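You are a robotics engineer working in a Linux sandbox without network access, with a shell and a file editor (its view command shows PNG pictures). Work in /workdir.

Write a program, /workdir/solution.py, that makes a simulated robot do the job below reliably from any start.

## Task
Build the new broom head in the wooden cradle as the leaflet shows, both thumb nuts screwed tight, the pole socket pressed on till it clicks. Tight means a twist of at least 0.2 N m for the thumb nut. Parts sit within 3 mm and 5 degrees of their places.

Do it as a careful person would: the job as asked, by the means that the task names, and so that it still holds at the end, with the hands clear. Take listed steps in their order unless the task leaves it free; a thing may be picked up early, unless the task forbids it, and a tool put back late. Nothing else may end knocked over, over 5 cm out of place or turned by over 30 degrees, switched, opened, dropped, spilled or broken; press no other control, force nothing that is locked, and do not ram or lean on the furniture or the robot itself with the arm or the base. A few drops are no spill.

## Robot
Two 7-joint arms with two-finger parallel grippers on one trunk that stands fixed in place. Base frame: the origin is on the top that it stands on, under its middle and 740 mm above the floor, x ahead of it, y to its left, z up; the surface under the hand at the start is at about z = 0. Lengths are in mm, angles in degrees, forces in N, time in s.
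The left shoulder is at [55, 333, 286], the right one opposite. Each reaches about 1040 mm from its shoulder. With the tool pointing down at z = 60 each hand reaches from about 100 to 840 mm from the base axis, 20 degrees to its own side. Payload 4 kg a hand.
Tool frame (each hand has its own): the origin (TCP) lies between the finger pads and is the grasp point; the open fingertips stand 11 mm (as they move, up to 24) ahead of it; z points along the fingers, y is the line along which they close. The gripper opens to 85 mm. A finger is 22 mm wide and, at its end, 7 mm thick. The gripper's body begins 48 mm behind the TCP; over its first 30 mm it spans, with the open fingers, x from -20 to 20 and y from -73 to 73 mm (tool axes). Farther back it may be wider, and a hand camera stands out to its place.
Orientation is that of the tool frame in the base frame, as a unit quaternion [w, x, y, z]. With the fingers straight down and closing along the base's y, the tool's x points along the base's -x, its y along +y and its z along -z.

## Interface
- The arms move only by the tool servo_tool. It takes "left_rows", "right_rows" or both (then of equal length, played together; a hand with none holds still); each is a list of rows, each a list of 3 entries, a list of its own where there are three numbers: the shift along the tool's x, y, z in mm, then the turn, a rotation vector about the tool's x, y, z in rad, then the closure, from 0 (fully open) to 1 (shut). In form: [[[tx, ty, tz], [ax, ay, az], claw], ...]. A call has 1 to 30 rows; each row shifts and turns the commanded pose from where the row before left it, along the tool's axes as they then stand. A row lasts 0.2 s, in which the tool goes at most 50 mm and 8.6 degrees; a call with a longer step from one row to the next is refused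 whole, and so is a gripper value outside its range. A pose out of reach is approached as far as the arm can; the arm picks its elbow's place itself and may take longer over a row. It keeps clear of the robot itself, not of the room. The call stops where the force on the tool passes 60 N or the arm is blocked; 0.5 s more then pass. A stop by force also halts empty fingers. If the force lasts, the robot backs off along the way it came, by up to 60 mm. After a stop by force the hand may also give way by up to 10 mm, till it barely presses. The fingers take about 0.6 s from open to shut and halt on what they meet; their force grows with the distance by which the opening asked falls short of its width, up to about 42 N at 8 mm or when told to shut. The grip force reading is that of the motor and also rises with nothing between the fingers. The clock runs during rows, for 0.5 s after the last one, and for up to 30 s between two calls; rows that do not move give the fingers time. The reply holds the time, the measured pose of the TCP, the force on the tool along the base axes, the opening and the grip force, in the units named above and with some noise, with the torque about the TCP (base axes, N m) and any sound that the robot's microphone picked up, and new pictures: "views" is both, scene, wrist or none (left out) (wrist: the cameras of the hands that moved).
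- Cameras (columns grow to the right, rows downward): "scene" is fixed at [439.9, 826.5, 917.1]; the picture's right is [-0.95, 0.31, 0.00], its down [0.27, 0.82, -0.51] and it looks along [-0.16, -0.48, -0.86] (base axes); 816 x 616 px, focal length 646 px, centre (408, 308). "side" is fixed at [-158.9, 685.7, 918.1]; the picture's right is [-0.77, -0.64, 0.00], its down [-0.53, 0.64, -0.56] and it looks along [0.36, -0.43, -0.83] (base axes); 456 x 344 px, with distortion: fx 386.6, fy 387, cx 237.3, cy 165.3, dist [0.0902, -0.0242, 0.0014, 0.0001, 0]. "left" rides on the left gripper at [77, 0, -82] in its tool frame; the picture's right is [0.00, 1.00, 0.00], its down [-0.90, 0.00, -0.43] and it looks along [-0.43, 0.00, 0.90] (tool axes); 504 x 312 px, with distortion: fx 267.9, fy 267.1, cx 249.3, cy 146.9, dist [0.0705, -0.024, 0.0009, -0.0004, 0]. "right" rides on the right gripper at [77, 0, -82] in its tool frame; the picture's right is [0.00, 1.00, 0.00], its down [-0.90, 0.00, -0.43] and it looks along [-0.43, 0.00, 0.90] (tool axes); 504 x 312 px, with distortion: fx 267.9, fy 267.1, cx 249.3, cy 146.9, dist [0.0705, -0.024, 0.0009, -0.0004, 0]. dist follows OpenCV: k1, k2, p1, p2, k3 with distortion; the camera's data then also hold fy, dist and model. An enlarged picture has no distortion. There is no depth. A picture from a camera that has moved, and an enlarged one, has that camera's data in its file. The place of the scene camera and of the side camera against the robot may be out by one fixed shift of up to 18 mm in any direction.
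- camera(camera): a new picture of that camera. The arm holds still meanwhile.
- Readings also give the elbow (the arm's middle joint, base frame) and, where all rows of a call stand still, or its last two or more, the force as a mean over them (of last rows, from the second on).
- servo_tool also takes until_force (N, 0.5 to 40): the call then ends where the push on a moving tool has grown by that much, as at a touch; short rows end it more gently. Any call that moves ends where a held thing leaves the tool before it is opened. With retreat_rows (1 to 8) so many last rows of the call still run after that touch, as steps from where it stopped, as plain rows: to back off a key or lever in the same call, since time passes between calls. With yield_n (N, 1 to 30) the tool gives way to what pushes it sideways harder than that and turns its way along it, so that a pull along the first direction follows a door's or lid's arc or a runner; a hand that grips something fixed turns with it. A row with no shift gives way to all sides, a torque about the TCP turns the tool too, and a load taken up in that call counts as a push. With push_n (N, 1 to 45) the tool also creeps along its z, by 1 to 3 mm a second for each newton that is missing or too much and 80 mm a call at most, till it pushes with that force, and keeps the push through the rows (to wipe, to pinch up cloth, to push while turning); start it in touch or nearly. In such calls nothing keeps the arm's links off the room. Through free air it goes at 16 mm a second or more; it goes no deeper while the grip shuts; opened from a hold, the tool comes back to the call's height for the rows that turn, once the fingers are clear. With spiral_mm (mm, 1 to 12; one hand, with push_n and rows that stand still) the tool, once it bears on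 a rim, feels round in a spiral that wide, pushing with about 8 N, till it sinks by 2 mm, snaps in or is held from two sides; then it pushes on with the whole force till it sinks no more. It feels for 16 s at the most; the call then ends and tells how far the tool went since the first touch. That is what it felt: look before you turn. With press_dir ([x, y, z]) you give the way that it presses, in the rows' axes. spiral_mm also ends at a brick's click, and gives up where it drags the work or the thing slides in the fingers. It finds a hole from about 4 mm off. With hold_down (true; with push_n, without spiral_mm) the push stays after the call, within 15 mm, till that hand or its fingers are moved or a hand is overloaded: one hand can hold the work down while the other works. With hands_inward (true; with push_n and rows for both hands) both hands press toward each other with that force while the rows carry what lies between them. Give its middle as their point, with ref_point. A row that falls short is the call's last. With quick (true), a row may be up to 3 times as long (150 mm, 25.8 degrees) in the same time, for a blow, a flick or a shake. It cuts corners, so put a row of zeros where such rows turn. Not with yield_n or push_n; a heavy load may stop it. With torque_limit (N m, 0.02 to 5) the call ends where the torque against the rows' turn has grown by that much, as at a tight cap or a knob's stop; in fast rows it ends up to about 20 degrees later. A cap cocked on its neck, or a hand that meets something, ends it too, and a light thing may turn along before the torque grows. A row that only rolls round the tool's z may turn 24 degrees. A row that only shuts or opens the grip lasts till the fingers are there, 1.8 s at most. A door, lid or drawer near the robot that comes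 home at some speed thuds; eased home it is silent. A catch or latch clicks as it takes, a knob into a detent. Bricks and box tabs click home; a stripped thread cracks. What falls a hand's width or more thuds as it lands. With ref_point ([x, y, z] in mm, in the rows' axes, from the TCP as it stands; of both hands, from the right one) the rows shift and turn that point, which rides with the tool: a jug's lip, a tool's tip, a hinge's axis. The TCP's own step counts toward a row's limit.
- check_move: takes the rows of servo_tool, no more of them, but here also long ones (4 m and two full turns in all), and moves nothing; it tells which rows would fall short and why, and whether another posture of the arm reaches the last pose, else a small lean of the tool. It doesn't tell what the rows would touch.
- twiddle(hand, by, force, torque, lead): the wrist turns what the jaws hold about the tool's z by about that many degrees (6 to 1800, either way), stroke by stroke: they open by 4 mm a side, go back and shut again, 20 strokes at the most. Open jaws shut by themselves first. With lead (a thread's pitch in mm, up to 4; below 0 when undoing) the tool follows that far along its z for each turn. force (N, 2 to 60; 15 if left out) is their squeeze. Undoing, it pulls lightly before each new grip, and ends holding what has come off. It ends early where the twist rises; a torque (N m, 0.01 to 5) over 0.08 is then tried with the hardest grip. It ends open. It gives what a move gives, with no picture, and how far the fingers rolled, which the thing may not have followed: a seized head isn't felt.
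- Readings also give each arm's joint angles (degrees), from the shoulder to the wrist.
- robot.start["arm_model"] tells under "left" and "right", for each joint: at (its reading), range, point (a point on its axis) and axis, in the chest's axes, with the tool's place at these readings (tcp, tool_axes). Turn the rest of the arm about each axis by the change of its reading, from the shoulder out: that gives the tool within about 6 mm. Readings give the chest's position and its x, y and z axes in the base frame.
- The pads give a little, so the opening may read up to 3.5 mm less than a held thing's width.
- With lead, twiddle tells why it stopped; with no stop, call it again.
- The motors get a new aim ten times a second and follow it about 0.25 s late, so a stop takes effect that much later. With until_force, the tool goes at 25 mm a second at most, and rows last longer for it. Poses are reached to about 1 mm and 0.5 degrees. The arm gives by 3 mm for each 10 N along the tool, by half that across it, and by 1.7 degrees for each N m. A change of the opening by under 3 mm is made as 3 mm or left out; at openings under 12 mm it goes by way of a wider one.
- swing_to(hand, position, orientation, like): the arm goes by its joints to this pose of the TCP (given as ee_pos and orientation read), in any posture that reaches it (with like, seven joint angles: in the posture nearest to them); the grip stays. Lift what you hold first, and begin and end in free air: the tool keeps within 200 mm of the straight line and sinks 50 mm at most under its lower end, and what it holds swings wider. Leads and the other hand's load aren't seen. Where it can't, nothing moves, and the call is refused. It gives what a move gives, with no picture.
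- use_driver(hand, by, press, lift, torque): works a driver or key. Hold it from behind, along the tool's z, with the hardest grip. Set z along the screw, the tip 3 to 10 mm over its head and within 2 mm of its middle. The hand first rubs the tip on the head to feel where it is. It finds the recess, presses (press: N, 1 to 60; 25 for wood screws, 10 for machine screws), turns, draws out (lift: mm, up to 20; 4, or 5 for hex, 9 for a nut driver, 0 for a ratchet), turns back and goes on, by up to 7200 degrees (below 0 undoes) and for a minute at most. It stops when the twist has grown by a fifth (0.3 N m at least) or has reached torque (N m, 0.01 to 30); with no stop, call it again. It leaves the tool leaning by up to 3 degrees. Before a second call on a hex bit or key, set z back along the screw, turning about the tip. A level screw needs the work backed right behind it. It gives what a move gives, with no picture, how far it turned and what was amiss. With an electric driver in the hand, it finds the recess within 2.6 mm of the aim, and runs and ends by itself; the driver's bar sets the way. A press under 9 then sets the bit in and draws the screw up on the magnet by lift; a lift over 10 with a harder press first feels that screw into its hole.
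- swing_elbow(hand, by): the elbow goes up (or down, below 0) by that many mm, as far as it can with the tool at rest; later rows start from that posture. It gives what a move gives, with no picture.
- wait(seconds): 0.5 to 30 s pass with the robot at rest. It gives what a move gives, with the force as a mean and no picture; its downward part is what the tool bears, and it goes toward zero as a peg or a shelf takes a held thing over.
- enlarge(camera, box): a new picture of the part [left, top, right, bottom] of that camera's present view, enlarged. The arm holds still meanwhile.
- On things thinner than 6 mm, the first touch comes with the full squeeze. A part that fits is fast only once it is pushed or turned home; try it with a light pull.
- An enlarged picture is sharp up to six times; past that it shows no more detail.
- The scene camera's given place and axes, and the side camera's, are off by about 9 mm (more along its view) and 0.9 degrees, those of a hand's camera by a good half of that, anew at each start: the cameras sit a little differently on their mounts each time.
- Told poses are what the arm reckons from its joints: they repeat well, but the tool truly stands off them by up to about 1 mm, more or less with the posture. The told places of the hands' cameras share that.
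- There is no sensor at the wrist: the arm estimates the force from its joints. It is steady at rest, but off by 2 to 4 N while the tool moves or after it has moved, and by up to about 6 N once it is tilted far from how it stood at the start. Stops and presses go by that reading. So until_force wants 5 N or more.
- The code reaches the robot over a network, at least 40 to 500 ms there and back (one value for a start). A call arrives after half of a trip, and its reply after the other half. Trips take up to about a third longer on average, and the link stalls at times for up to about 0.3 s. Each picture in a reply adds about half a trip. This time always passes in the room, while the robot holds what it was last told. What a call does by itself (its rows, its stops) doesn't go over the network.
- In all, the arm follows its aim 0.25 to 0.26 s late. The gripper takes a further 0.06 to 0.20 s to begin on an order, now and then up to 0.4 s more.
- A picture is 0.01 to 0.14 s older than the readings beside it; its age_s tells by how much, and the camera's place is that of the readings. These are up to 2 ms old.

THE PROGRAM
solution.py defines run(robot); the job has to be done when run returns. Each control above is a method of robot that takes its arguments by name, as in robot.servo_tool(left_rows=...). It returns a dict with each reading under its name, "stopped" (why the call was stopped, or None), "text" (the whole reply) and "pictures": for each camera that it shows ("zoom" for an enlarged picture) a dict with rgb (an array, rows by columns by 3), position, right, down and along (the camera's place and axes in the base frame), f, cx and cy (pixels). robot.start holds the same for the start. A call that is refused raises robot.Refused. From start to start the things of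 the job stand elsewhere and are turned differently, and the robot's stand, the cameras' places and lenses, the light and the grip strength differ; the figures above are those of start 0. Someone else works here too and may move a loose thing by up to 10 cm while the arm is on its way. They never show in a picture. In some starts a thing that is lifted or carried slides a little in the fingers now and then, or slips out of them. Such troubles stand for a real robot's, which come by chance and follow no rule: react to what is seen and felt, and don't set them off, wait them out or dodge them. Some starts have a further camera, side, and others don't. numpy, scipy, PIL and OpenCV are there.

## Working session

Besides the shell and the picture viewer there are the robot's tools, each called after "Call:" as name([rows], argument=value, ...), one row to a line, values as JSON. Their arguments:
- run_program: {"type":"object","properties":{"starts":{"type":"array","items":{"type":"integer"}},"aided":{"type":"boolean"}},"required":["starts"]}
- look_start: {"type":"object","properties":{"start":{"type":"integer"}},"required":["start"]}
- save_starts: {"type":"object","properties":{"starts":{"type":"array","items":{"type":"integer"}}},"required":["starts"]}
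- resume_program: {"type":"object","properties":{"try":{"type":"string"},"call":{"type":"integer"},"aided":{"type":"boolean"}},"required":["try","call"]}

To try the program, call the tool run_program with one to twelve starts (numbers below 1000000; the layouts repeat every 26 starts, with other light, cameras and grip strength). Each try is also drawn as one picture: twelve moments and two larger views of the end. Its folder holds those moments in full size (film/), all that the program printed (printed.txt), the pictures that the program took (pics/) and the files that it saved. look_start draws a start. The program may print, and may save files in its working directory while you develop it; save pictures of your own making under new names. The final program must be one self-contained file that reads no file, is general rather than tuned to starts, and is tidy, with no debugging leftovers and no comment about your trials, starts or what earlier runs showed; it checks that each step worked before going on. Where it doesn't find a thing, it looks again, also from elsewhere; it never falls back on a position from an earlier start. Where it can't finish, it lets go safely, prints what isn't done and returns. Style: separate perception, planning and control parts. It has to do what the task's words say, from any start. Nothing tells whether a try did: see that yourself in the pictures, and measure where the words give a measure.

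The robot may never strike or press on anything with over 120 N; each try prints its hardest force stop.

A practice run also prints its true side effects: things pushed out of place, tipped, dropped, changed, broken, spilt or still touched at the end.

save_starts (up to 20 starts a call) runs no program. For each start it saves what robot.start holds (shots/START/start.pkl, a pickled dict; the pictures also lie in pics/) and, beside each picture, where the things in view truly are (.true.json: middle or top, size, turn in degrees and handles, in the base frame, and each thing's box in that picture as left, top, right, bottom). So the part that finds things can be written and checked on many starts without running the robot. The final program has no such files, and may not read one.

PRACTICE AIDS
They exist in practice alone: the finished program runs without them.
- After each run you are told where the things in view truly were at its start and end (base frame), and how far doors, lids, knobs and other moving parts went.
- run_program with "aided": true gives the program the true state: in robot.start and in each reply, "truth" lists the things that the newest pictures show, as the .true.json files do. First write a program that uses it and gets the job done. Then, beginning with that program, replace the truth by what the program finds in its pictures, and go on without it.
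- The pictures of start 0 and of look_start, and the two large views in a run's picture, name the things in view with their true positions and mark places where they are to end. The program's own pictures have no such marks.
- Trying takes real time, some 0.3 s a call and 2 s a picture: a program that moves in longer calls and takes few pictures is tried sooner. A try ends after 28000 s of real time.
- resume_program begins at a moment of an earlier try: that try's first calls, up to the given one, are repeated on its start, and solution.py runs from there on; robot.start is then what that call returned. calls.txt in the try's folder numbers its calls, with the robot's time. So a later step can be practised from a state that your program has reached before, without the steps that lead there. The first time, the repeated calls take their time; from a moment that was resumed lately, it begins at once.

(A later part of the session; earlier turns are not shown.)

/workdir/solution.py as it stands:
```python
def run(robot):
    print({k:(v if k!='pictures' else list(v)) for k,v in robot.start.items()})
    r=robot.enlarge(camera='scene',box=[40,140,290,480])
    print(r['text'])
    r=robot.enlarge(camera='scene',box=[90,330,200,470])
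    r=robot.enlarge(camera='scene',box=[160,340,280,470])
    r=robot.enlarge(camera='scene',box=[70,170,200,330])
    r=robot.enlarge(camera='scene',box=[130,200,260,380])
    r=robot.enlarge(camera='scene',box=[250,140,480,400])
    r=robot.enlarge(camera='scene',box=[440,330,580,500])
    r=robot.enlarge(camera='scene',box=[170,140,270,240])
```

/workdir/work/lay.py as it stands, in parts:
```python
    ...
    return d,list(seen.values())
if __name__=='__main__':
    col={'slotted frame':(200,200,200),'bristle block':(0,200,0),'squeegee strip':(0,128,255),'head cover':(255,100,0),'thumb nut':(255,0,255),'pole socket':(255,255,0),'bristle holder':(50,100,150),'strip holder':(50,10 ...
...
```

```bash
cd /workdir
cat > work/ex_base.py <<'E'
import numpy as np, pickle, time
from scipy.spatial.transform import Rotation as Rot
LOG=[]
class Rec:
    def __init__(s,r):
        s.r=r; s.start=r.start; s.last=dict(r.start); s.Refused=r.Refused; LOG.append(('start',{},r.start))
    def __getattr__(s,n):
        def f(**k):
            o=getattr(s.r,n)(**k); LOG.append((n,k,o))
            s.last.update({a:b for a,b in o.items()})
            return o
        return f
def dump(): pickle.dump(LOG,open('log.pkl','wb'))
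def pose(R,h):
    q=R.last[h+'_orientation']; return np.array(R.last[h+'_ee_pos']),Rot.from_quat([q[1],q[2],q[3],q[0]]).as_matrix()
def down(yaw,tilt=0):
    "tool x points along yaw (deg); tilt about tool y"
    a=np.radians(yaw); x=np.array([np.cos(a),np.sin(a),0]); z=np.array([0,0,-1.]); return np.c_[x,np.cross(z,x),z]@Rot.from_euler('y',tilt,degrees=True).as_matrix()
G={'left':0,'right':0}
def rows_to(p0,R0,p1,R1,g,step=40,astep=8):
    rv=Rot.from_matrix(R0.T@R1).as_rotvec(); n=int(max(1,np.ceil(np.linalg.norm(p1-p0)/step),np.ceil(np.degrees(np.linalg.norm(rv))/astep)))
    rows=[];Rk=R0
    for i in range(n):
        rows.append([(Rk.T@(p1-p0)/n).tolist(),(rv/n).tolist(),g]); Rk=Rk@Rot.from_rotvec(rv/n).as_matrix()
    return rows
def move(R,h,p=None,Rm=None,g=None,step=40,astep=8,say=True,**k):
    p0,R0=pose(R,h); p=p0 if p is None else np.array(p,float); Rm=R0 if Rm is None else Rm
    if g is not None: G[h]=g
    rows=rows_to(p0,R0,p,Rm,G[h],step,astep)
    for i in range(0,len(rows),30):
        o=R.servo_tool(**{h+'_rows':rows[i:i+30]},**k)
        if o['stopped']: break
    p1,R1=pose(R,h)
    if say: print(h,'t',o['clock'],'at',p1,'err',np.round(p1-p,1),np.round(np.degrees(Rot.from_matrix(R1@Rm.T).as_rotvec()),2),'F',o[h+'_ft_force'],'w',o[h+'_gripper_width'],o[h+'_grip_force'],o['stopped'],o[h+'_joint angles'])
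    return o
def quat(Rm):
    q=Rot.from_matrix(Rm).as_quat(); return [float(q[3]),float(q[0]),float(q[1]),float(q[2])]
E
cat work/ex_base.py > solution.py; cat >> solution.py <<'E'
def run(robot):
    R=Rec(robot); t=time.time()
    try:
        o=move(R,'right',[368,-150,330]); print(o['text'])
        o=R.enlarge(camera='scene',box=[560,230,800,470])
        o=R.check_move(left_rows=[[[0,0,200],[0,0,0],0],[[-100,-300,0],[0,0,0],0],[[0,0,0],[0,0,3],0]]); print(o)
        h='left'
        move(R,h,[300,560,330])
        for p,yaw,tilt in [([330,300,260],180,0),([330,300,200],180,0),([300,330,220],130,0),([300,330,220],90,0),([300,420,200],90,0),([300,230,200],90,0),([320,300,220],225,0),([300,280,220],270,0),
                           ([380,200,160],270,0),([400,200,130],180,0),([400,200,130],135,0),([400,230,130],90,0)]:
            move(R,h,p,down(yaw,tilt)); R.camera(camera=h); R.enlarge(camera=h,box=[126,20,378,176])
        print(time.time()-t)
        move(R,h,[400,400,250],down(180)); R.enlarge(camera='scene',box=[150,200,500,550])
        for p,yaw,tilt in [([400,600,200],180,0),([400,600,200],90,0),([380,600,160],180,-30),([200,560,200],160,0),([200,560,200],90,0),([260,540,160],160,-20)]:
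            move(R,h,p,down(yaw,tilt)); R.camera(camera=h); R.enlarge(camera=h,box=[126,20,378,176])
        o=R.swing_to(hand=h,position=[300,600,300],orientation=quat(down(180))); print(o['text'])
        h='right'
        for p,yaw,tilt in [([368,0,250],180,0),([480,0,150],180,0),([480,0,150],240,0),([250,60,200],200,0),([220,60,160],240,0)]:
            move(R,h,p,down(yaw,tilt)); R.camera(camera=h); R.enlarge(camera=h,box=[126,20,378,176])
        print(time.time()-t)
    finally: dump()
E
```

```text
(no output)
```

Call:
run_program(starts=[0], aided=true)

```text
start 0: the program ran to its end; ended at 68 s after 76 calls; force stops 0; side effects: none; picture: runs/003_start0/film.png
truly, at the start (base frame, mm): slotted frame middle [406.0, 201.0, 25.0], turned -87.0 degrees; bristle block middle [168.0, 611.0, 50.0], turned -108.0 degrees; bristle block middle [221.0, 594.0, 50.0], turned -108.0 degrees; bristle block middle [138.0, 516.0, 50.0], turned -108.0 degrees; bristle block middle [191.0, 499.0, 50.0], turned -108.0 degrees; squeegee strip middle [419.0, 609.0, 50.0], turned -89.0 degrees; head cover middle [173.0, 79.0, 23.0], turned -32.0 degrees; thumb nut middle [522.0, -15.0, 8.0], turned 11.0 degrees; thumb nut middle [451.0, -61.0, 8.0], turned -166.0 degrees; pole socket middle [531.0, 52.0, 15.0], turned -27.0 degrees; bristle holder middle [179.0, 555.0, 18.0], turned -108.0 degrees; strip holder middle [418.0, 609.0, 15.0], turned -89.0 degrees; leaflet middle [619.0, 311.0, 133.0], turned -89.0 degrees; refill carton middle [660.0, -130.0, 60.0], turned -96.0 degrees
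truly, at the end (base frame, mm): slotted frame middle [406.0, 201.0, 25.0], turned -87.0 degrees; bristle block middle [168.0, 611.0, 50.0], turned -108.0 degrees; bristle block middle [221.0, 594.0, 50.0], turned -108.0 degrees; bristle block middle [138.0, 516.0, 50.0], turned -108.0 degrees; bristle block middle [191.0, 499.0, 50.0], turned -108.0 degrees; squeegee strip middle [419.0, 609.0, 50.0], turned -89.0 degrees; head cover middle [173.0, 79.0, 23.0], turned -32.0 degrees; thumb nut middle [522.0, -15.0, 8.0], turned 11.0 degrees; thumb nut middle [451.0, -61.0, 8.0], turned -166.0 degrees; pole socket middle [531.0, 52.0, 15.0], turned -27.0 degrees; strip holder middle [418.0, 609.0, 15.0], turned -89.0 degrees; bristle holder middle [179.0, 555.0, 18.0], turned -108.0 degrees
11] F [1.3, -2.0, -0.5] w 85.3 0.1 None [43.2, 14.7, 68.5, 109.7, -15.3, 65.3, -148.9]
left t 38.0 at [400.5 600.1 200.8] err [0.5 0.1 0.8] [0.   0.23 0.  ] F [1.9, -1.5, -0.7] w 85.3 0.1 None [-0.3, 31.5, 58.0, 99.2, -28.8, 65.9, -113.2]
left t 41.1 at [400.6 600.1 199.6] err [ 0.6  0.1 -0.4] [0.08 0.08 0.16] F [-0.1, -1.6, -0.6] w 85.3 0.0 None [-14.7, 25.2, 33.9, 99.0, -15.7, 60.5, -36.3]
left t 44.3 at [379.5 600.1 160.3] err [-0.5  0.1  0.3] [0.   0.09 0.  ] F [2.4, 0.1, -1.1] w 85.3 0.0 None [-28.7, 21.0, 38.3, 127.0, -67.0, 43.5, -62.5]
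left t 46.2 at [199.5 560.8 198.4] err [-0.5  0.8 -1.6] [ 0.09 -0.83 -0.04] F [3.4, -2.1, 0.0] w 85.3 0.0 None [-7.1, 3.0, 56.0, 127.2, -4.0, 50.8, -94.4]
left t 48.8 at [201.  559.7 200.3] err [ 1.  -0.3  0.3] [ 0.24  0.73 -0.32] F [0.5, -0.5, -1.5] w 85.3 0.1 None [-11.6, 3.2, 49.2, 126.5, -2.1, 51.7, -27.6]
left t 51.5 at [259.9 539.9 160.3] err [-0.1 -0.1  0.3] [-0.19 -0.08  0.44] F [0.8, 0.5, 0.7] w 85.3 0.1 None [-20.6, 14.0, 57.0, 133.7, -43.0, 50.2, -51.9]
clock: 56.3
left_ee_pos: [299.9, 600.1, 300.5]
left_orientation: [0.001, 0.001, 1.0, 0.0]
left_ft_force: [2.0, -1.5, -0.9]
left_moment: [0.17, 0.39, 0.13]
left_gripper_width: 85.3
left_grip_force: 0.0
left_joint angles: [-29.0, 8.2, 22.9, 99.4, -3.4, 73.0, -127.3]
left_elbow: [112.0, 364.9, 701.9]
right_ee_pos: [368.4, -149.0, 329.9]
right_orientation: [0.0, 0.0, 1.0, 0.0]
right_ft_force: [0.1, -0.3, 0.4]
right_moment: [0.0, -0.03, -0.01]
right_gripper_width: 85.3
right_grip_force: 0.2
right_joint angles: [34.2, 6.7, 4.6, 95.0, -0.6, 78.3, 150.5]
right_elbow: [104.1, -306.0, 704.1]
chest position: [-0.1, 0.0, 285.8]
chest axes: [[1.0, 0.0, 0.0], [0.0, 1.0, 0.0], [0.0, 0.0, 1.0]]
right t 58.6 at [367.8  -2.2 250.8] err [-0.2 -2.2  0.8] [0. 0. 0.] F [0.1, -0.9, -0.1] w 85.3 0.1 None [45.2, 22.1, -2.0, 89.5, 0.8, 68.5, 132.6]
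right t 60.9 at [479.    1.8 149.6] err [-1.   1.8 -0.4] [0. 0. 0.] F [-0.6, -0.3, 0.2] w 85.3 0.1 None [38.1, 38.5, -0.3, 81.3, 0.2, 60.2, 141.6]
right t 63.4 at [ 4.798e+02 -4.000e-01  1.502e+02] err [-0.2 -0.4  0.2] [-0.1  -0.06 -0.1 ] F [-0.6, 0.1, -0.3] w 85.3 0.0 None [13.3, 47.3, -47.4, 80.3, 35.9, 67.9, 175.1]
right t 66.3 at [250.7  60.3 200.1] err [0.7 0.3 0.1] [0.07 0.25 0.17] F [0.0, -0.2, 1.2] w 85.3 0.1 None [34.7, 29.7, -43.1, 97.0, 22.1, 62.2, 115.7]
right t 68.0 at [220.   59.5 159.9] err [ 0.  -0.5 -0.1] [-0.1  -0.06  0.1 ] F [0.9, 0.3, 0.0] w 85.3 0.1 None [34.0, 34.7, -50.8, 102.9, 31.6, 57.8, 142.7]
89.68577075004578
```

```bash
cd /workdir; cut -c1-400 runs/003_start0/printed.txt | sed -n '1p;18,36p'; ls runs/003_start0 runs/003_start0/pics | tr '\n' ' '; cat > work/mont.py <<'E'
import cv2,sys,numpy as np,glob
def mont(ims,cols,out,labels=None,scale=1):
    ims=[cv2.imread(i) if isinstance(i,str) else i for i in ims]
    if scale!=1: ims=[cv2.resize(i,None,fx=scale,fy=scale,interpolation=cv2.INTER_AREA if scale<1 else cv2.INTER_CUBIC) for i in ims]
    h=max(i.shape[0] for i in ims);w=max(i.shape[1] for i in ims)
    rows=(len(ims)+cols-1)//cols
    M=np.zeros((rows*h,cols*w,3),np.uint8)
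    for k,i in enumerate(ims):
        M[k//cols*h:k//cols*h+i.shape[0],k%cols*w:k%cols*w+i.shape[1]]=i
        if labels: cv2.putText(M,str(labels[k]),(k%cols*w+4,k//cols*h+16),0,.55,(0,255,255),1)
    cv2.imwrite(out,M)
if __name__=='__main__':
    run=sys.argv[1];cols=int(sys.argv[2]);fs=[]
    for a in sys.argv[3:]: fs+=sorted(glob.glob(f'runs/{run}*/pics/{int(a):03d}_*.png'))
    mont(fs,cols,'work/m.png',[f.split('/')[-1][:-4] for f in fs])
E
python3 work/mont.py 003 3 2 3 4 5 6 8 10 12 14 16 18 20 22 24 25
```

```text
right t 2.5 at [ 368.4 -149.   329.7] err [ 0.4  1.  -0.3] [0.   0.11 0.  ] F [-0.5, 0.3, 0.7] w 85.3 0.1 None [34.3, 6.8, 4.7, 95.0, -0.6, 78.3, 150.5]
right_elbow: [103.9, -305.9, 703.9]
right joints allow a turn about the tool's z of: [330.0, -20.0]
chest position: [-0.1, 0.0, 285.8]
chest axes: [[1.0, 0.0, 0.0], [0.0, 1.0, 0.0], [0.0, 0.0, 1.0]]
{'stopped': None, 'text': 'every row is in reach', 'every row is in reach': '', 'truth': [{'name': 'slotted frame', 'centre': [406.0, 201.0, 25.0], 'size': [228.0, 56.0, 49.0], 'yaw': -87.0, 'tilt': 0, 'foot_top_z': [0.0, 49.0]}, {'name': 'bristle block', 'centre': [168.0, 611.0, 50.0], 'size': [74.0, 15.0, 88.0], 'yaw': -108.0, 'tilt': 0, 'foot_top_z': [6.0, 94.0]}, {'name': 'bristle block', 'cen
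left t 5.0 at [300.1 560.7 329.8] err [ 0.1  0.7 -0.2] [0.   0.11 0.  ] F [1.1, -1.2, -0.3] w 85.3 0.2 None [-39.7, 3.4, 4.7, 98.8, -0.3, 77.9, -135.5]
left t 9.7 at [330.5 300.1 260.5] err [0.5 0.1 0.5] [ 0.    0.   -0.11] F [0.7, -0.9, -1.2] w 85.3 0.1 None [-87.4, -5.6, -85.2, 115.6, -6.2, 65.0, -175.1]
left t 10.9 at [329.7 299.5 199.3] err [-0.3 -0.5 -0.7] [0.   0.   0.34] F [0.8, -0.6, 0.8] w 85.3 0.0 None [-108.0, -17.6, -95.9, 123.7, -21.2, 56.3, -156.3]
left t 13.1 at [301.  330.2 220.9] err [1.  0.2 0.9] [-0.1  -0.21 -0.31] F [1.6, -1.6, -0.5] w 85.3 0.1 None [-97.4, 7.1, -100.7, 125.3, 8.4, 56.1, -137.8]
left t 14.8 at [299.6 330.  220. ] err [-0.4  0.   0. ] [ 0.16 -0.16 -0.16] F [1.1, -2.5, -0.4] w 85.3 0.0 None [-86.4, 16.3, -99.4, 125.5, 19.1, 58.5, -113.5]
left t 16.2 at [299.3 420.  199.7] err [-0.7  0.  -0.3] [-0.57  0.24  0.32] F [1.3, -2.4, 0.2] w 85.3 0.0 None [-92.0, 24.9, -90.9, 125.5, 28.8, 58.7, -105.4]
left t 18.0 at [300.2 229.3 199. ] err [ 0.2 -0.7 -1. ] [ 0.81  0.16 -0.16] F [0.4, 0.4, -0.1] w 85.3 0.1 None [-43.5, 13.7, -76.6, 125.0, 17.3, 53.6, -133.3]
left t 21.3 at [310.5 266.9 209.6] err [ -9.5 -33.1 -10.4] [-2.700e-01  2.000e-02 -6.411e+01] F [0.9, -1.4, -0.4] w 85.3 0.0 None [-5.3, 1.5, -19.1, 125.2, 0.3, 53.5, -174.8]
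left t 22.2 at [310.6 267.  209.5] err [ 10.6 -13.  -10.5] [-2.8000e-01 -9.0000e-02 -1.0864e+02] F [0.6, -2.0, -0.9] w 85.3 0.0 None [-5.3, 1.5, -19.1, 125.2, 0.3, 53.5, -175.3]
left t 23.2 at [310.5 266.9 209.5] err [-69.5  66.9  49.5] [-2.8000e-01 -9.0000e-02 -1.0806e+02] F [1.4, -1.6, -0.2] w 85.3 0.0 None [-5.3, 1.5, -19.1, 125.2, 0.3, 53.5, -175.8]
left t 28.9 at [400.  200.3 129.1] err [ 0.   0.3 -0.9] [ 0.23  0.23 -0.34] F [2.0, -0.6, 0.1] w 85.3 0.0 None [62.7, 31.4, 59.2, 118.2, -35.2, 50.5, -163.1]
left t 30.9 at [399.4 199.7 130.8] err [-0.6 -0.3  0.8] [-0.26 -0.02 -0.03] F [0.6, -1.4, 0.0] w 85.3 0.1 None [55.0, 26.5, 46.5, 118.2, -27.1, 46.1, -127.2]
left t 32.8 at [400.5 230.  130.1] err [0.5 0.  0.1] [0.   0.16 0.32] F [1.8, -2.1, -0.1] w 85.3 0.1 None [42.4, 23.1, 34.4, 119.3, -18.9, 42.9, -86.4]
44.74820637702942
runs/003_start0: calls.txt film film.png log.pkl pics printed.txt solution.py  runs/003_start0/pics: 000_left.json 000_left.png 000_right.json 000_right.png 000_scene.json 000_scene.png 000_side.json 000_side.png 002_zoom.json 002_zoom.png 007_left.json 007_left.png 008_zoom.json 008_zoom.png 010_left.json 010_left.png 011_zoom.json 011_zoom.png 013_left.json 013_left.png 014_zoom.json 014_zoom.png 017_left.json 017_left.png 018_zoom.json 018_zoom.png 020_left.json 020_left.png 021_zoom.json 021_zoom.png 023_left.json 023_left.png 024_zoom.json 024_zoom.png 027_left.json 027_left.png 028_zoom.json 028_zoom.png 030_left.json 030_left.png 031_zoom.json 031_zoom.png 033_left.json 033_left.png 034_zoom.json 034_zoom.png 037_left.json 037_left.png 038_zoom.json 038_zoom.png 040_left.json 040_left.png 041_zoom.json 041_zoom.png 043_left.json 043_left.png 044_zoom.json 044_zoom.png 047_zoom.json 047_zoom.png 049_left.json 049_left.png 050_zoom.json 050_zoom.png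 053_left.json 053_left.png 054_zoom.json 054_zoom.png 056_left.json 056_left.png 057_zoom.json 057_zoom.png 060_left.json 060_left.png 061_zoom.json 061_zoom.png 063_left.json 063_left.png 064_zoom.json 064_zoom.png 067_left.json 067_left.png 068_zoom.json 068_zoom.png 072_right.json 072_right.png 073_zoom.json 073_zoom.png 075_right.json 075_right.png 076_zoom.json 076_zoom.png 078_right.json 078_right.png 079_zoom.json 079_zoom.png 082_right.json 082_right.png 083_zoom.json 083_zoom.png 085_right.json 085_right.png 086_zoom.json 086_zoom.png 
```

```bash
cd /workdir; python3 work/mont.py 003 3 7 10 13 17 20 23 37 38 41 43 44 47 
```

```text
(no output)
```

View /workdir/work/m.png

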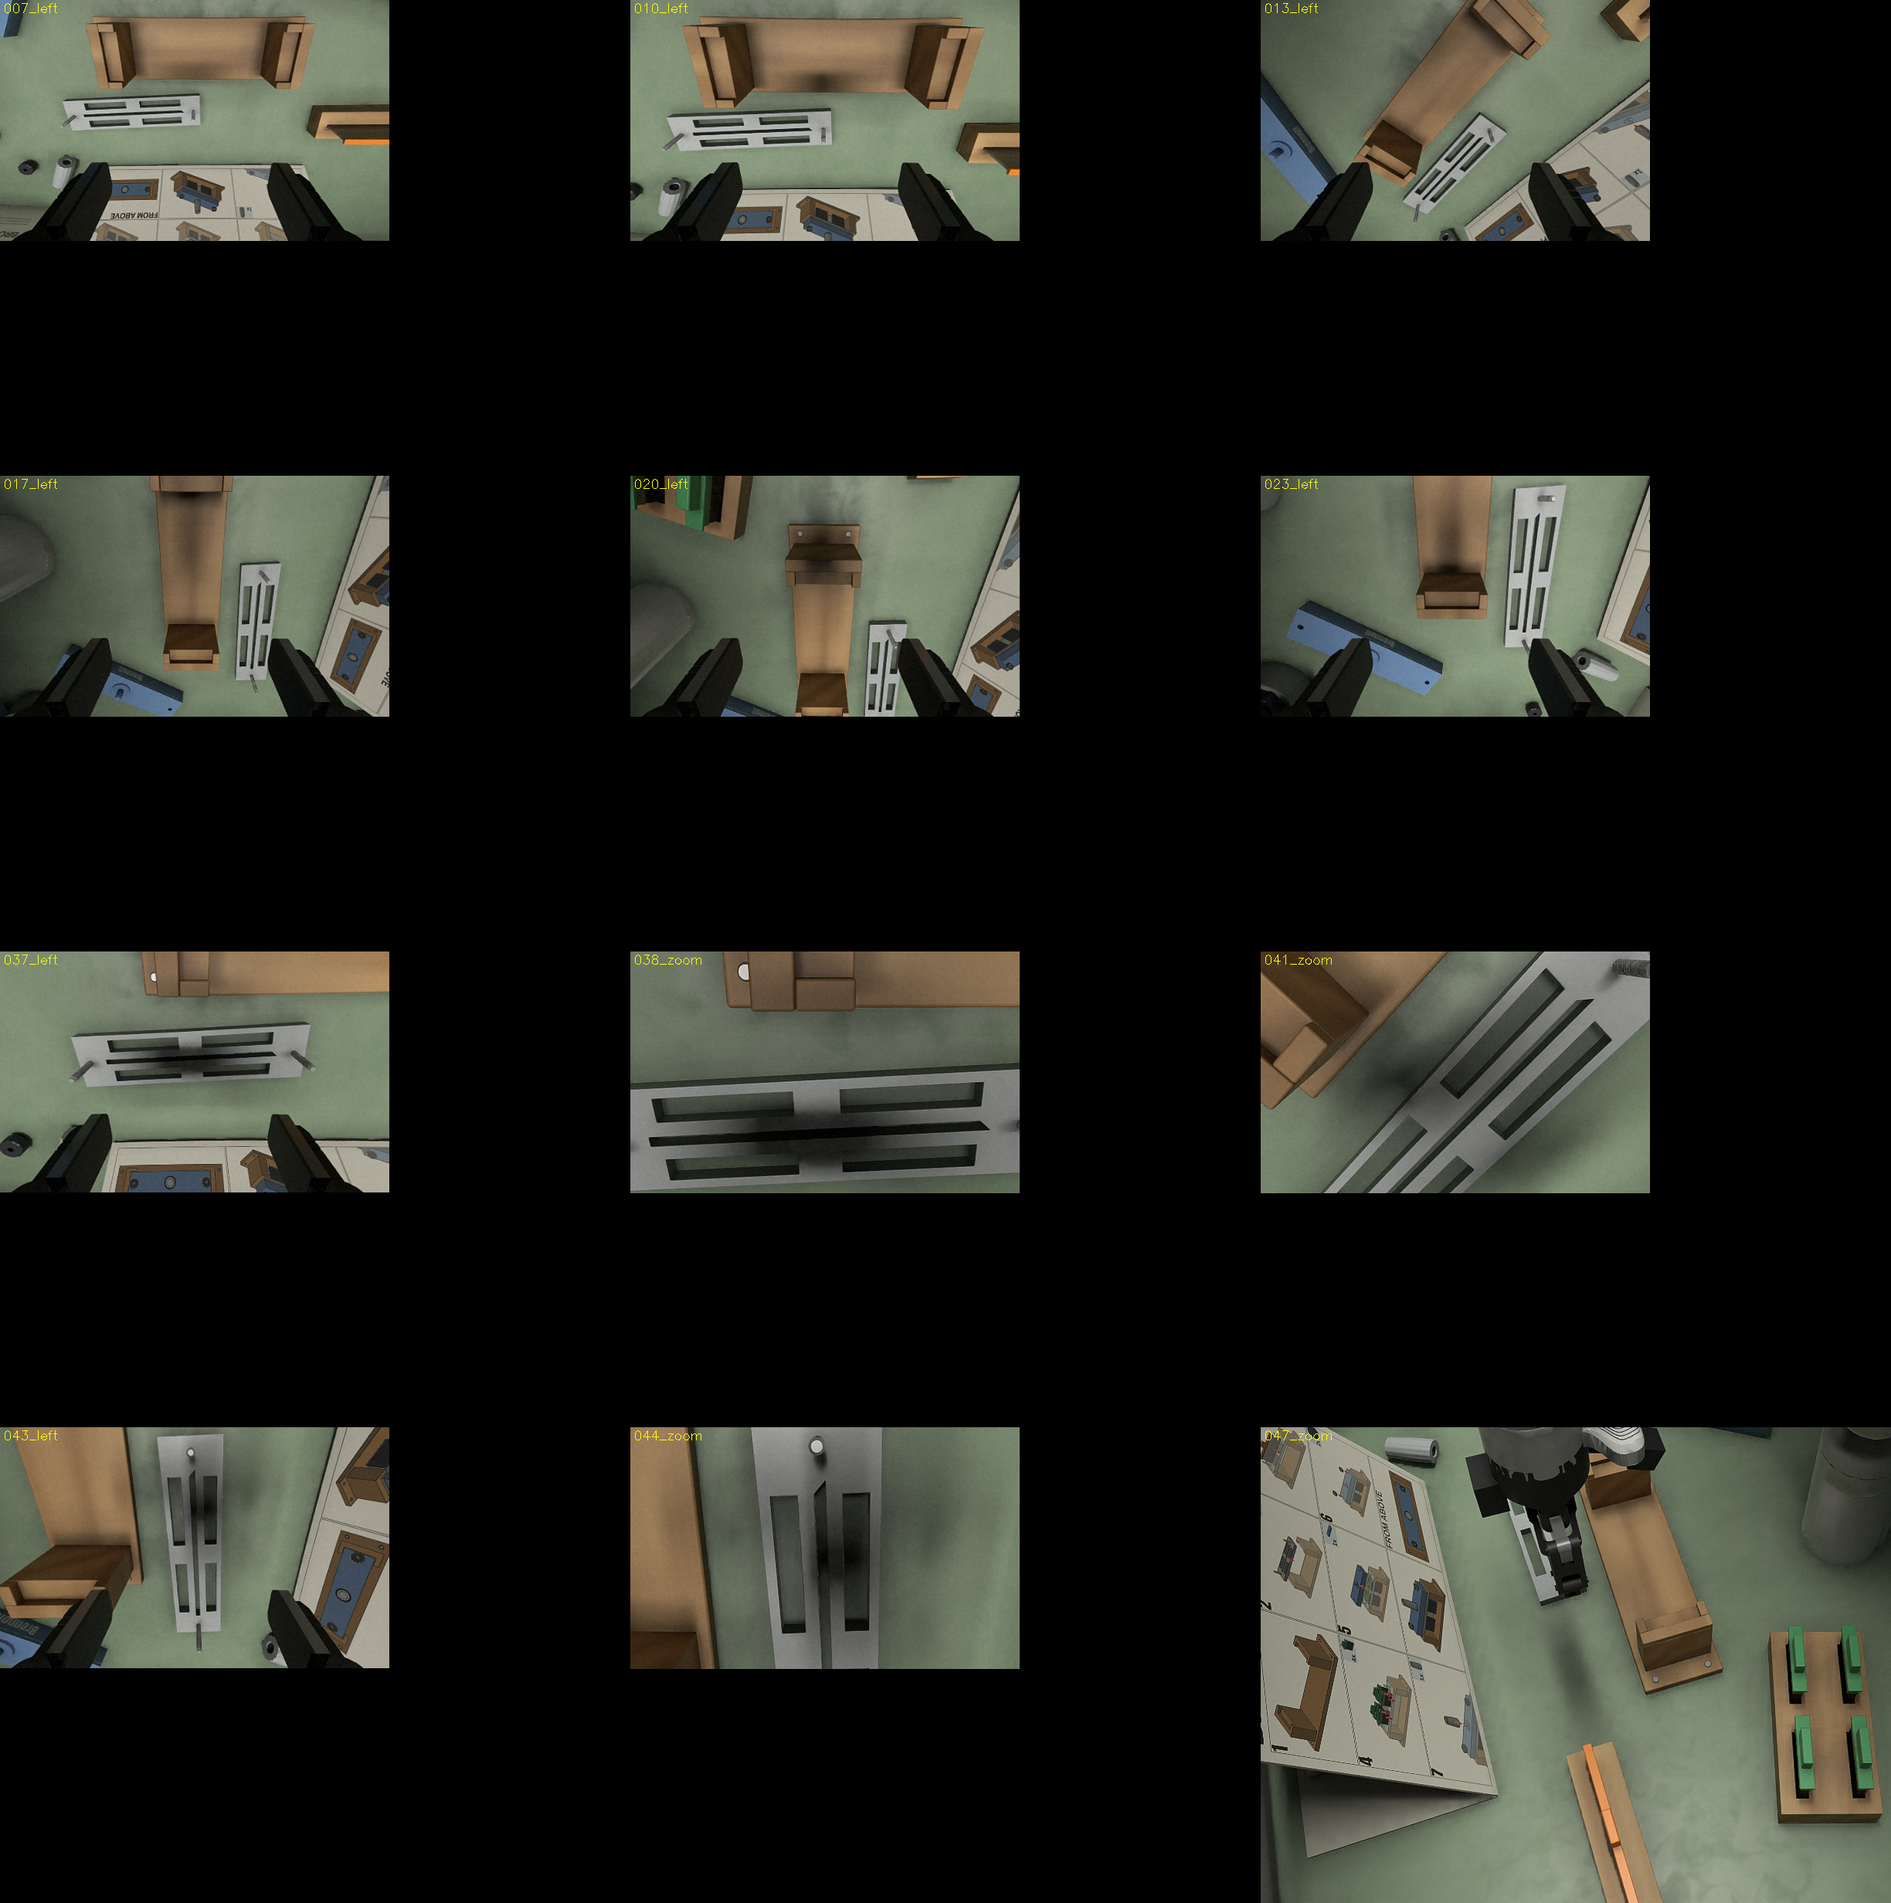

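```bash
cd /workdir; python3 work/mont.py 003 3 49 50 54 57 61 64 68 67 76 79 83 86 
```

```text
(no output)
```

View /workdir/work/m.png

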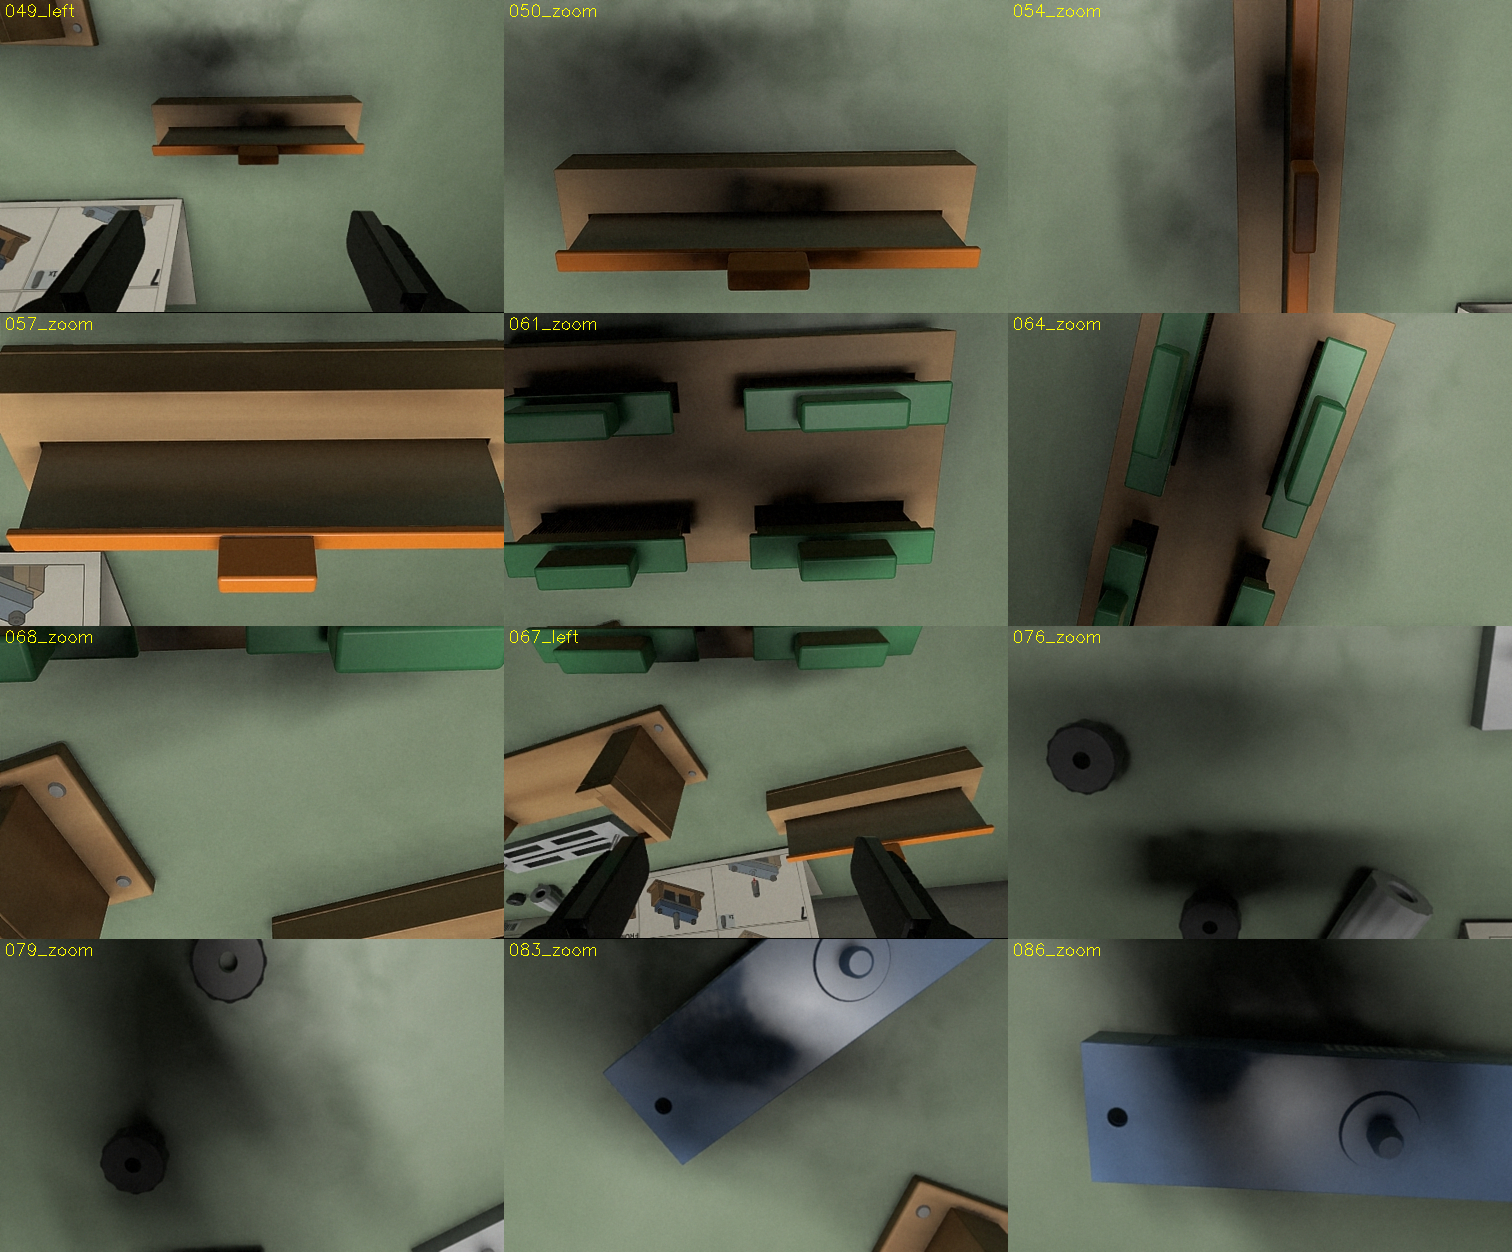

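```bash
cd /workdir; cat > work/u.py <<'E'
import cv2,numpy as np,pickle,glob,sys
sys.path.insert(0,'/workdir/work')
from mont import mont
np.set_printoptions(precision=2,suppress=True,linewidth=170)
def log(run): return pickle.load(open(glob.glob(f'/workdir/runs/{run}*/log.pkl')[0],'rb'))
def proj(p,X):
    d=X-p['position']; z=d@p['along']; x=d@p['right']/z; y=d@p['down']/z
    if 'dist' in p:
        k1,k2,p1,p2,k3=p['dist']; r=x*x+y*y; s=1+k1*r+k2*r*r
        x,y=x*s+2*p1*x*y+p2*(r+2*x*x),y*s+p1*(r+2*y*y)+2*p2*x*y
    return np.stack([p['f']*x+p['cx'],p.get('fy',p['f'])*y+p['cy']],-1)
def ortho(p,o,u,v,ur,vr,s=3,grid=10,gain=1.3):
    o,u,v=map(lambda a:np.array(a,float),(o,u,v))
    U,V=np.meshgrid(np.arange(ur[0],ur[1],1/s),np.arange(vr[1],vr[0],-1/s))
    m=proj(p,o+U[...,None]*u+V[...,None]*v).astype(np.float32)-.5
    im=cv2.remap(p['rgb'],m[...,0],m[...,1],cv2.INTER_CUBIC)[...,::-1]; im=np.clip(im*gain,0,255).astype(np.uint8).copy()
    for a in range(int(np.ceil(ur[0]/grid))*grid,ur[1],grid):
        for b in range(int(np.ceil(vr[0]/grid))*grid,vr[1],grid):
            cv2.circle(im,(int((a-ur[0])*s),int((vr[1]-b)*s)),1,(0,0,255) if a%50==0 or b%50==0 else (0,255,255),-1)
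    return im
E
cat > work/c.py <<'E'
from u import *
L=log('003')
for i,(n,k,o) in enumerate(L[:22]):
    if 'left_ee_pos' in o or n in('camera','enlarge'):
        pic=[(c,p['position'],p['f'],p['cx'],p['cy'],p['age_s']) for c,p in o.get('pictures',{}).items()] if i else ''
        print(i,n,o.get('clock'),o.get('left_ee_pos'),pic)
print([k for k in L[7][2]],[k for k in L[8][2]], L[8][2]['text'], L[7][2]['text'])
P=[(i,p) for i,(n,k,o) in enumerate(L) for c,p in o.get('pictures',{}).items() if i]
print([(i,int(p['f'])) for i,p in P])
E
cd work; python3 c.py
```

```text
0 start 0.0 [170.3, 662.2, 334.1] 
1 servo_tool 2.5 [170.3, 662.2, 334.2] []
2 enlarge None None [('zoom', array([439.9, 826.5, 917.1]), 1659.4, -231.2, 200.2, 0.084)]
4 servo_tool 5.0 [300.1, 560.7, 329.8] []
5 servo_tool 9.7 [330.5, 300.1, 260.5] []
6 camera None None [('left', array([253.4, 301.5, 342.7]), 267.9, 249.3, 146.9, 0.104)]
7 enlarge None None [('zoom', array([253.4, 301.5, 342.7]), 541.1, 246.6, 253.6, 0.094)]
8 servo_tool 10.9 [329.7, 299.5, 199.3] []
9 camera None None [('left', array([252.7, 300.6, 281.3]), 267.9, 249.3, 146.9, 0.103)]
10 enlarge None None [('zoom', array([252.7, 300.6, 281.3]), 541.1, 246.6, 253.6, 0.094)]
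11 servo_tool 13.1 [301.0, 330.2, 220.9] []
12 camera None None [('left', array([252.7, 390.3, 302.7]), 267.9, 249.3, 146.9, 0.115)]
13 enlarge None None [('zoom', array([252.6, 390.1, 302.8]), 541.1, 246.6, 253.6, 0.115)]
14 servo_tool 14.8 [299.6, 330.0, 220.0] []
15 camera None None [('left', array([300.8, 406.4, 302.2]), 267.9, 249.3, 146.9, 0.113)]
16 enlarge None None [('zoom', array([300.7, 406.5, 302.2]), 541.1, 246.6, 253.6, 0.093)]
17 servo_tool 16.2 [299.3, 420.0, 199.7] []
18 camera None None [('left', array([300.5, 497.8, 281. ]), 267.9, 249.3, 146.9, 0.103)]
19 enlarge None None [('zoom', array([300.3, 497.7, 280.9]), 541.1, 246.6, 253.6, 0.093)]
20 servo_tool 18.0 [300.2, 229.3, 199.0] []
21 camera None None [('left', array([301.7, 305.3, 281.8]), 267.9, 249.3, 146.9, 0.097)]
['stopped', 'text', '2.02 times; it has an f, cx and cy of its own', 'truth', 'pictures'] ['stopped', 'text', 'clock', 'left_ee_pos', 'left_orientation', 'left_ft_force', 'left_moment', 'left_gripper_width', 'left_grip_force', 'left_joint angles', 'left_elbow', 'right_ee_pos', 'right_orientation', 'right_ft_force', 'right_moment', 'right_gripper_width', 'right_grip_force', 'right_joint angles', 'right_elbow', "left joints allow a turn about the tool's z of", 'chest position', 'chest axes', 'truth', 'pictures'] clock: 10.9
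left_ee_pos: [329.7, 299.5, 199.3]
left_orientation: [0.0, -0.003, 1.0, 0.0]
left_ft_force: [0.8, -0.6, 0.8]
left_moment: [0.14, 0.22, 0.09]
left_gripper_width: 85.3
left_grip_force: 0.0
left_joint angles: [-108.0, -17.6, -95.9, 123.7, -21.2, 56.3, -156.3]
left_elbow: [89.1, 200.0, 685.1]
right_ee_pos: [368.3, -149.1, 329.9]
right_orientation: [0.0, 0.0, 1.0, 0.0]
right_ft_force: [-0.5, 0.2, 0.6]
right_moment: [-0.06, -0.14, 0.0]
right_gripper_width: 85.3
right_grip_force: 0.1
right_joint angles: [34.3, 6.7, 4.7, 95.1, -0.6, 78.3, 150.5]
right_elbow: [104.0, -307.1, 703.9]
left joints allow a turn about the tool's z of: [350.0, -80.0]
chest position: [-0.1, 0.0, 285.8]
chest axes: [[1.0, 0.0, 0.0], [0.0, 1.0, 0.0], [0.0, 0.0, 1.0]] 2.02 times; it has an f, cx and cy of its own
[(2, 1659), (6, 267), (7, 541), (9, 267), (10, 541), (12, 267), (13, 541), (15, 267), (16, 541), (18, 267), (19, 541), (21, 267), (22, 541), (24, 267), (25, 541), (27, 267), (28, 541), (30, 267), (31, 541), (33, 267), (34, 541), (36, 267), (37, 541), (39, 267), (40, 541), (42, 1137), (44, 267), (45, 541), (47, 267), (48, 541), (50, 267), (51, 541), (53, 267), (54, 541), (56, 267), (57, 541), (59, 267), (60, 541), (63, 267), (64, 541), (66, 267), (67, 541), (69, 267), (70, 541), (72, 267), (73, 541), (75, 267), (76, 541)]
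```

```bash
cd /workdir/work; cat > c.py <<'E'
from u import *
L=log('003')
P={i:p for i,(n,k,o) in enumerate(L) for c,p in o.get('pictures',{}).items() if i}
def ax(y): a=np.radians(y); return np.array([np.cos(a),np.sin(a),0]),np.array([-np.sin(a),np.cos(a),0])
u,v=ax(-87)
A=[ortho(P[i],[406,201,10],u,v,(-130,130),(-40,40),s=5) for i in (33,34,40)]
u,v=ax(-90)
A+=[ortho(P[i],[300,300,z],u,v,(-165,165),(-60,60),s=4) for i,z in ((9,80),(18,80))]
mont(A[:3],1,'m1.png');mont(A[3:],1,'m2.png')
a=cv2.imread('m1.png');b=cv2.imread('m2.png')
cv2.imwrite('m.png',np.vstack([np.pad(a,((0,0),(0,b.shape[1]-a.shape[1]),(0,0))),b]))
E
python3 c.py
```

```text
(no output)
```

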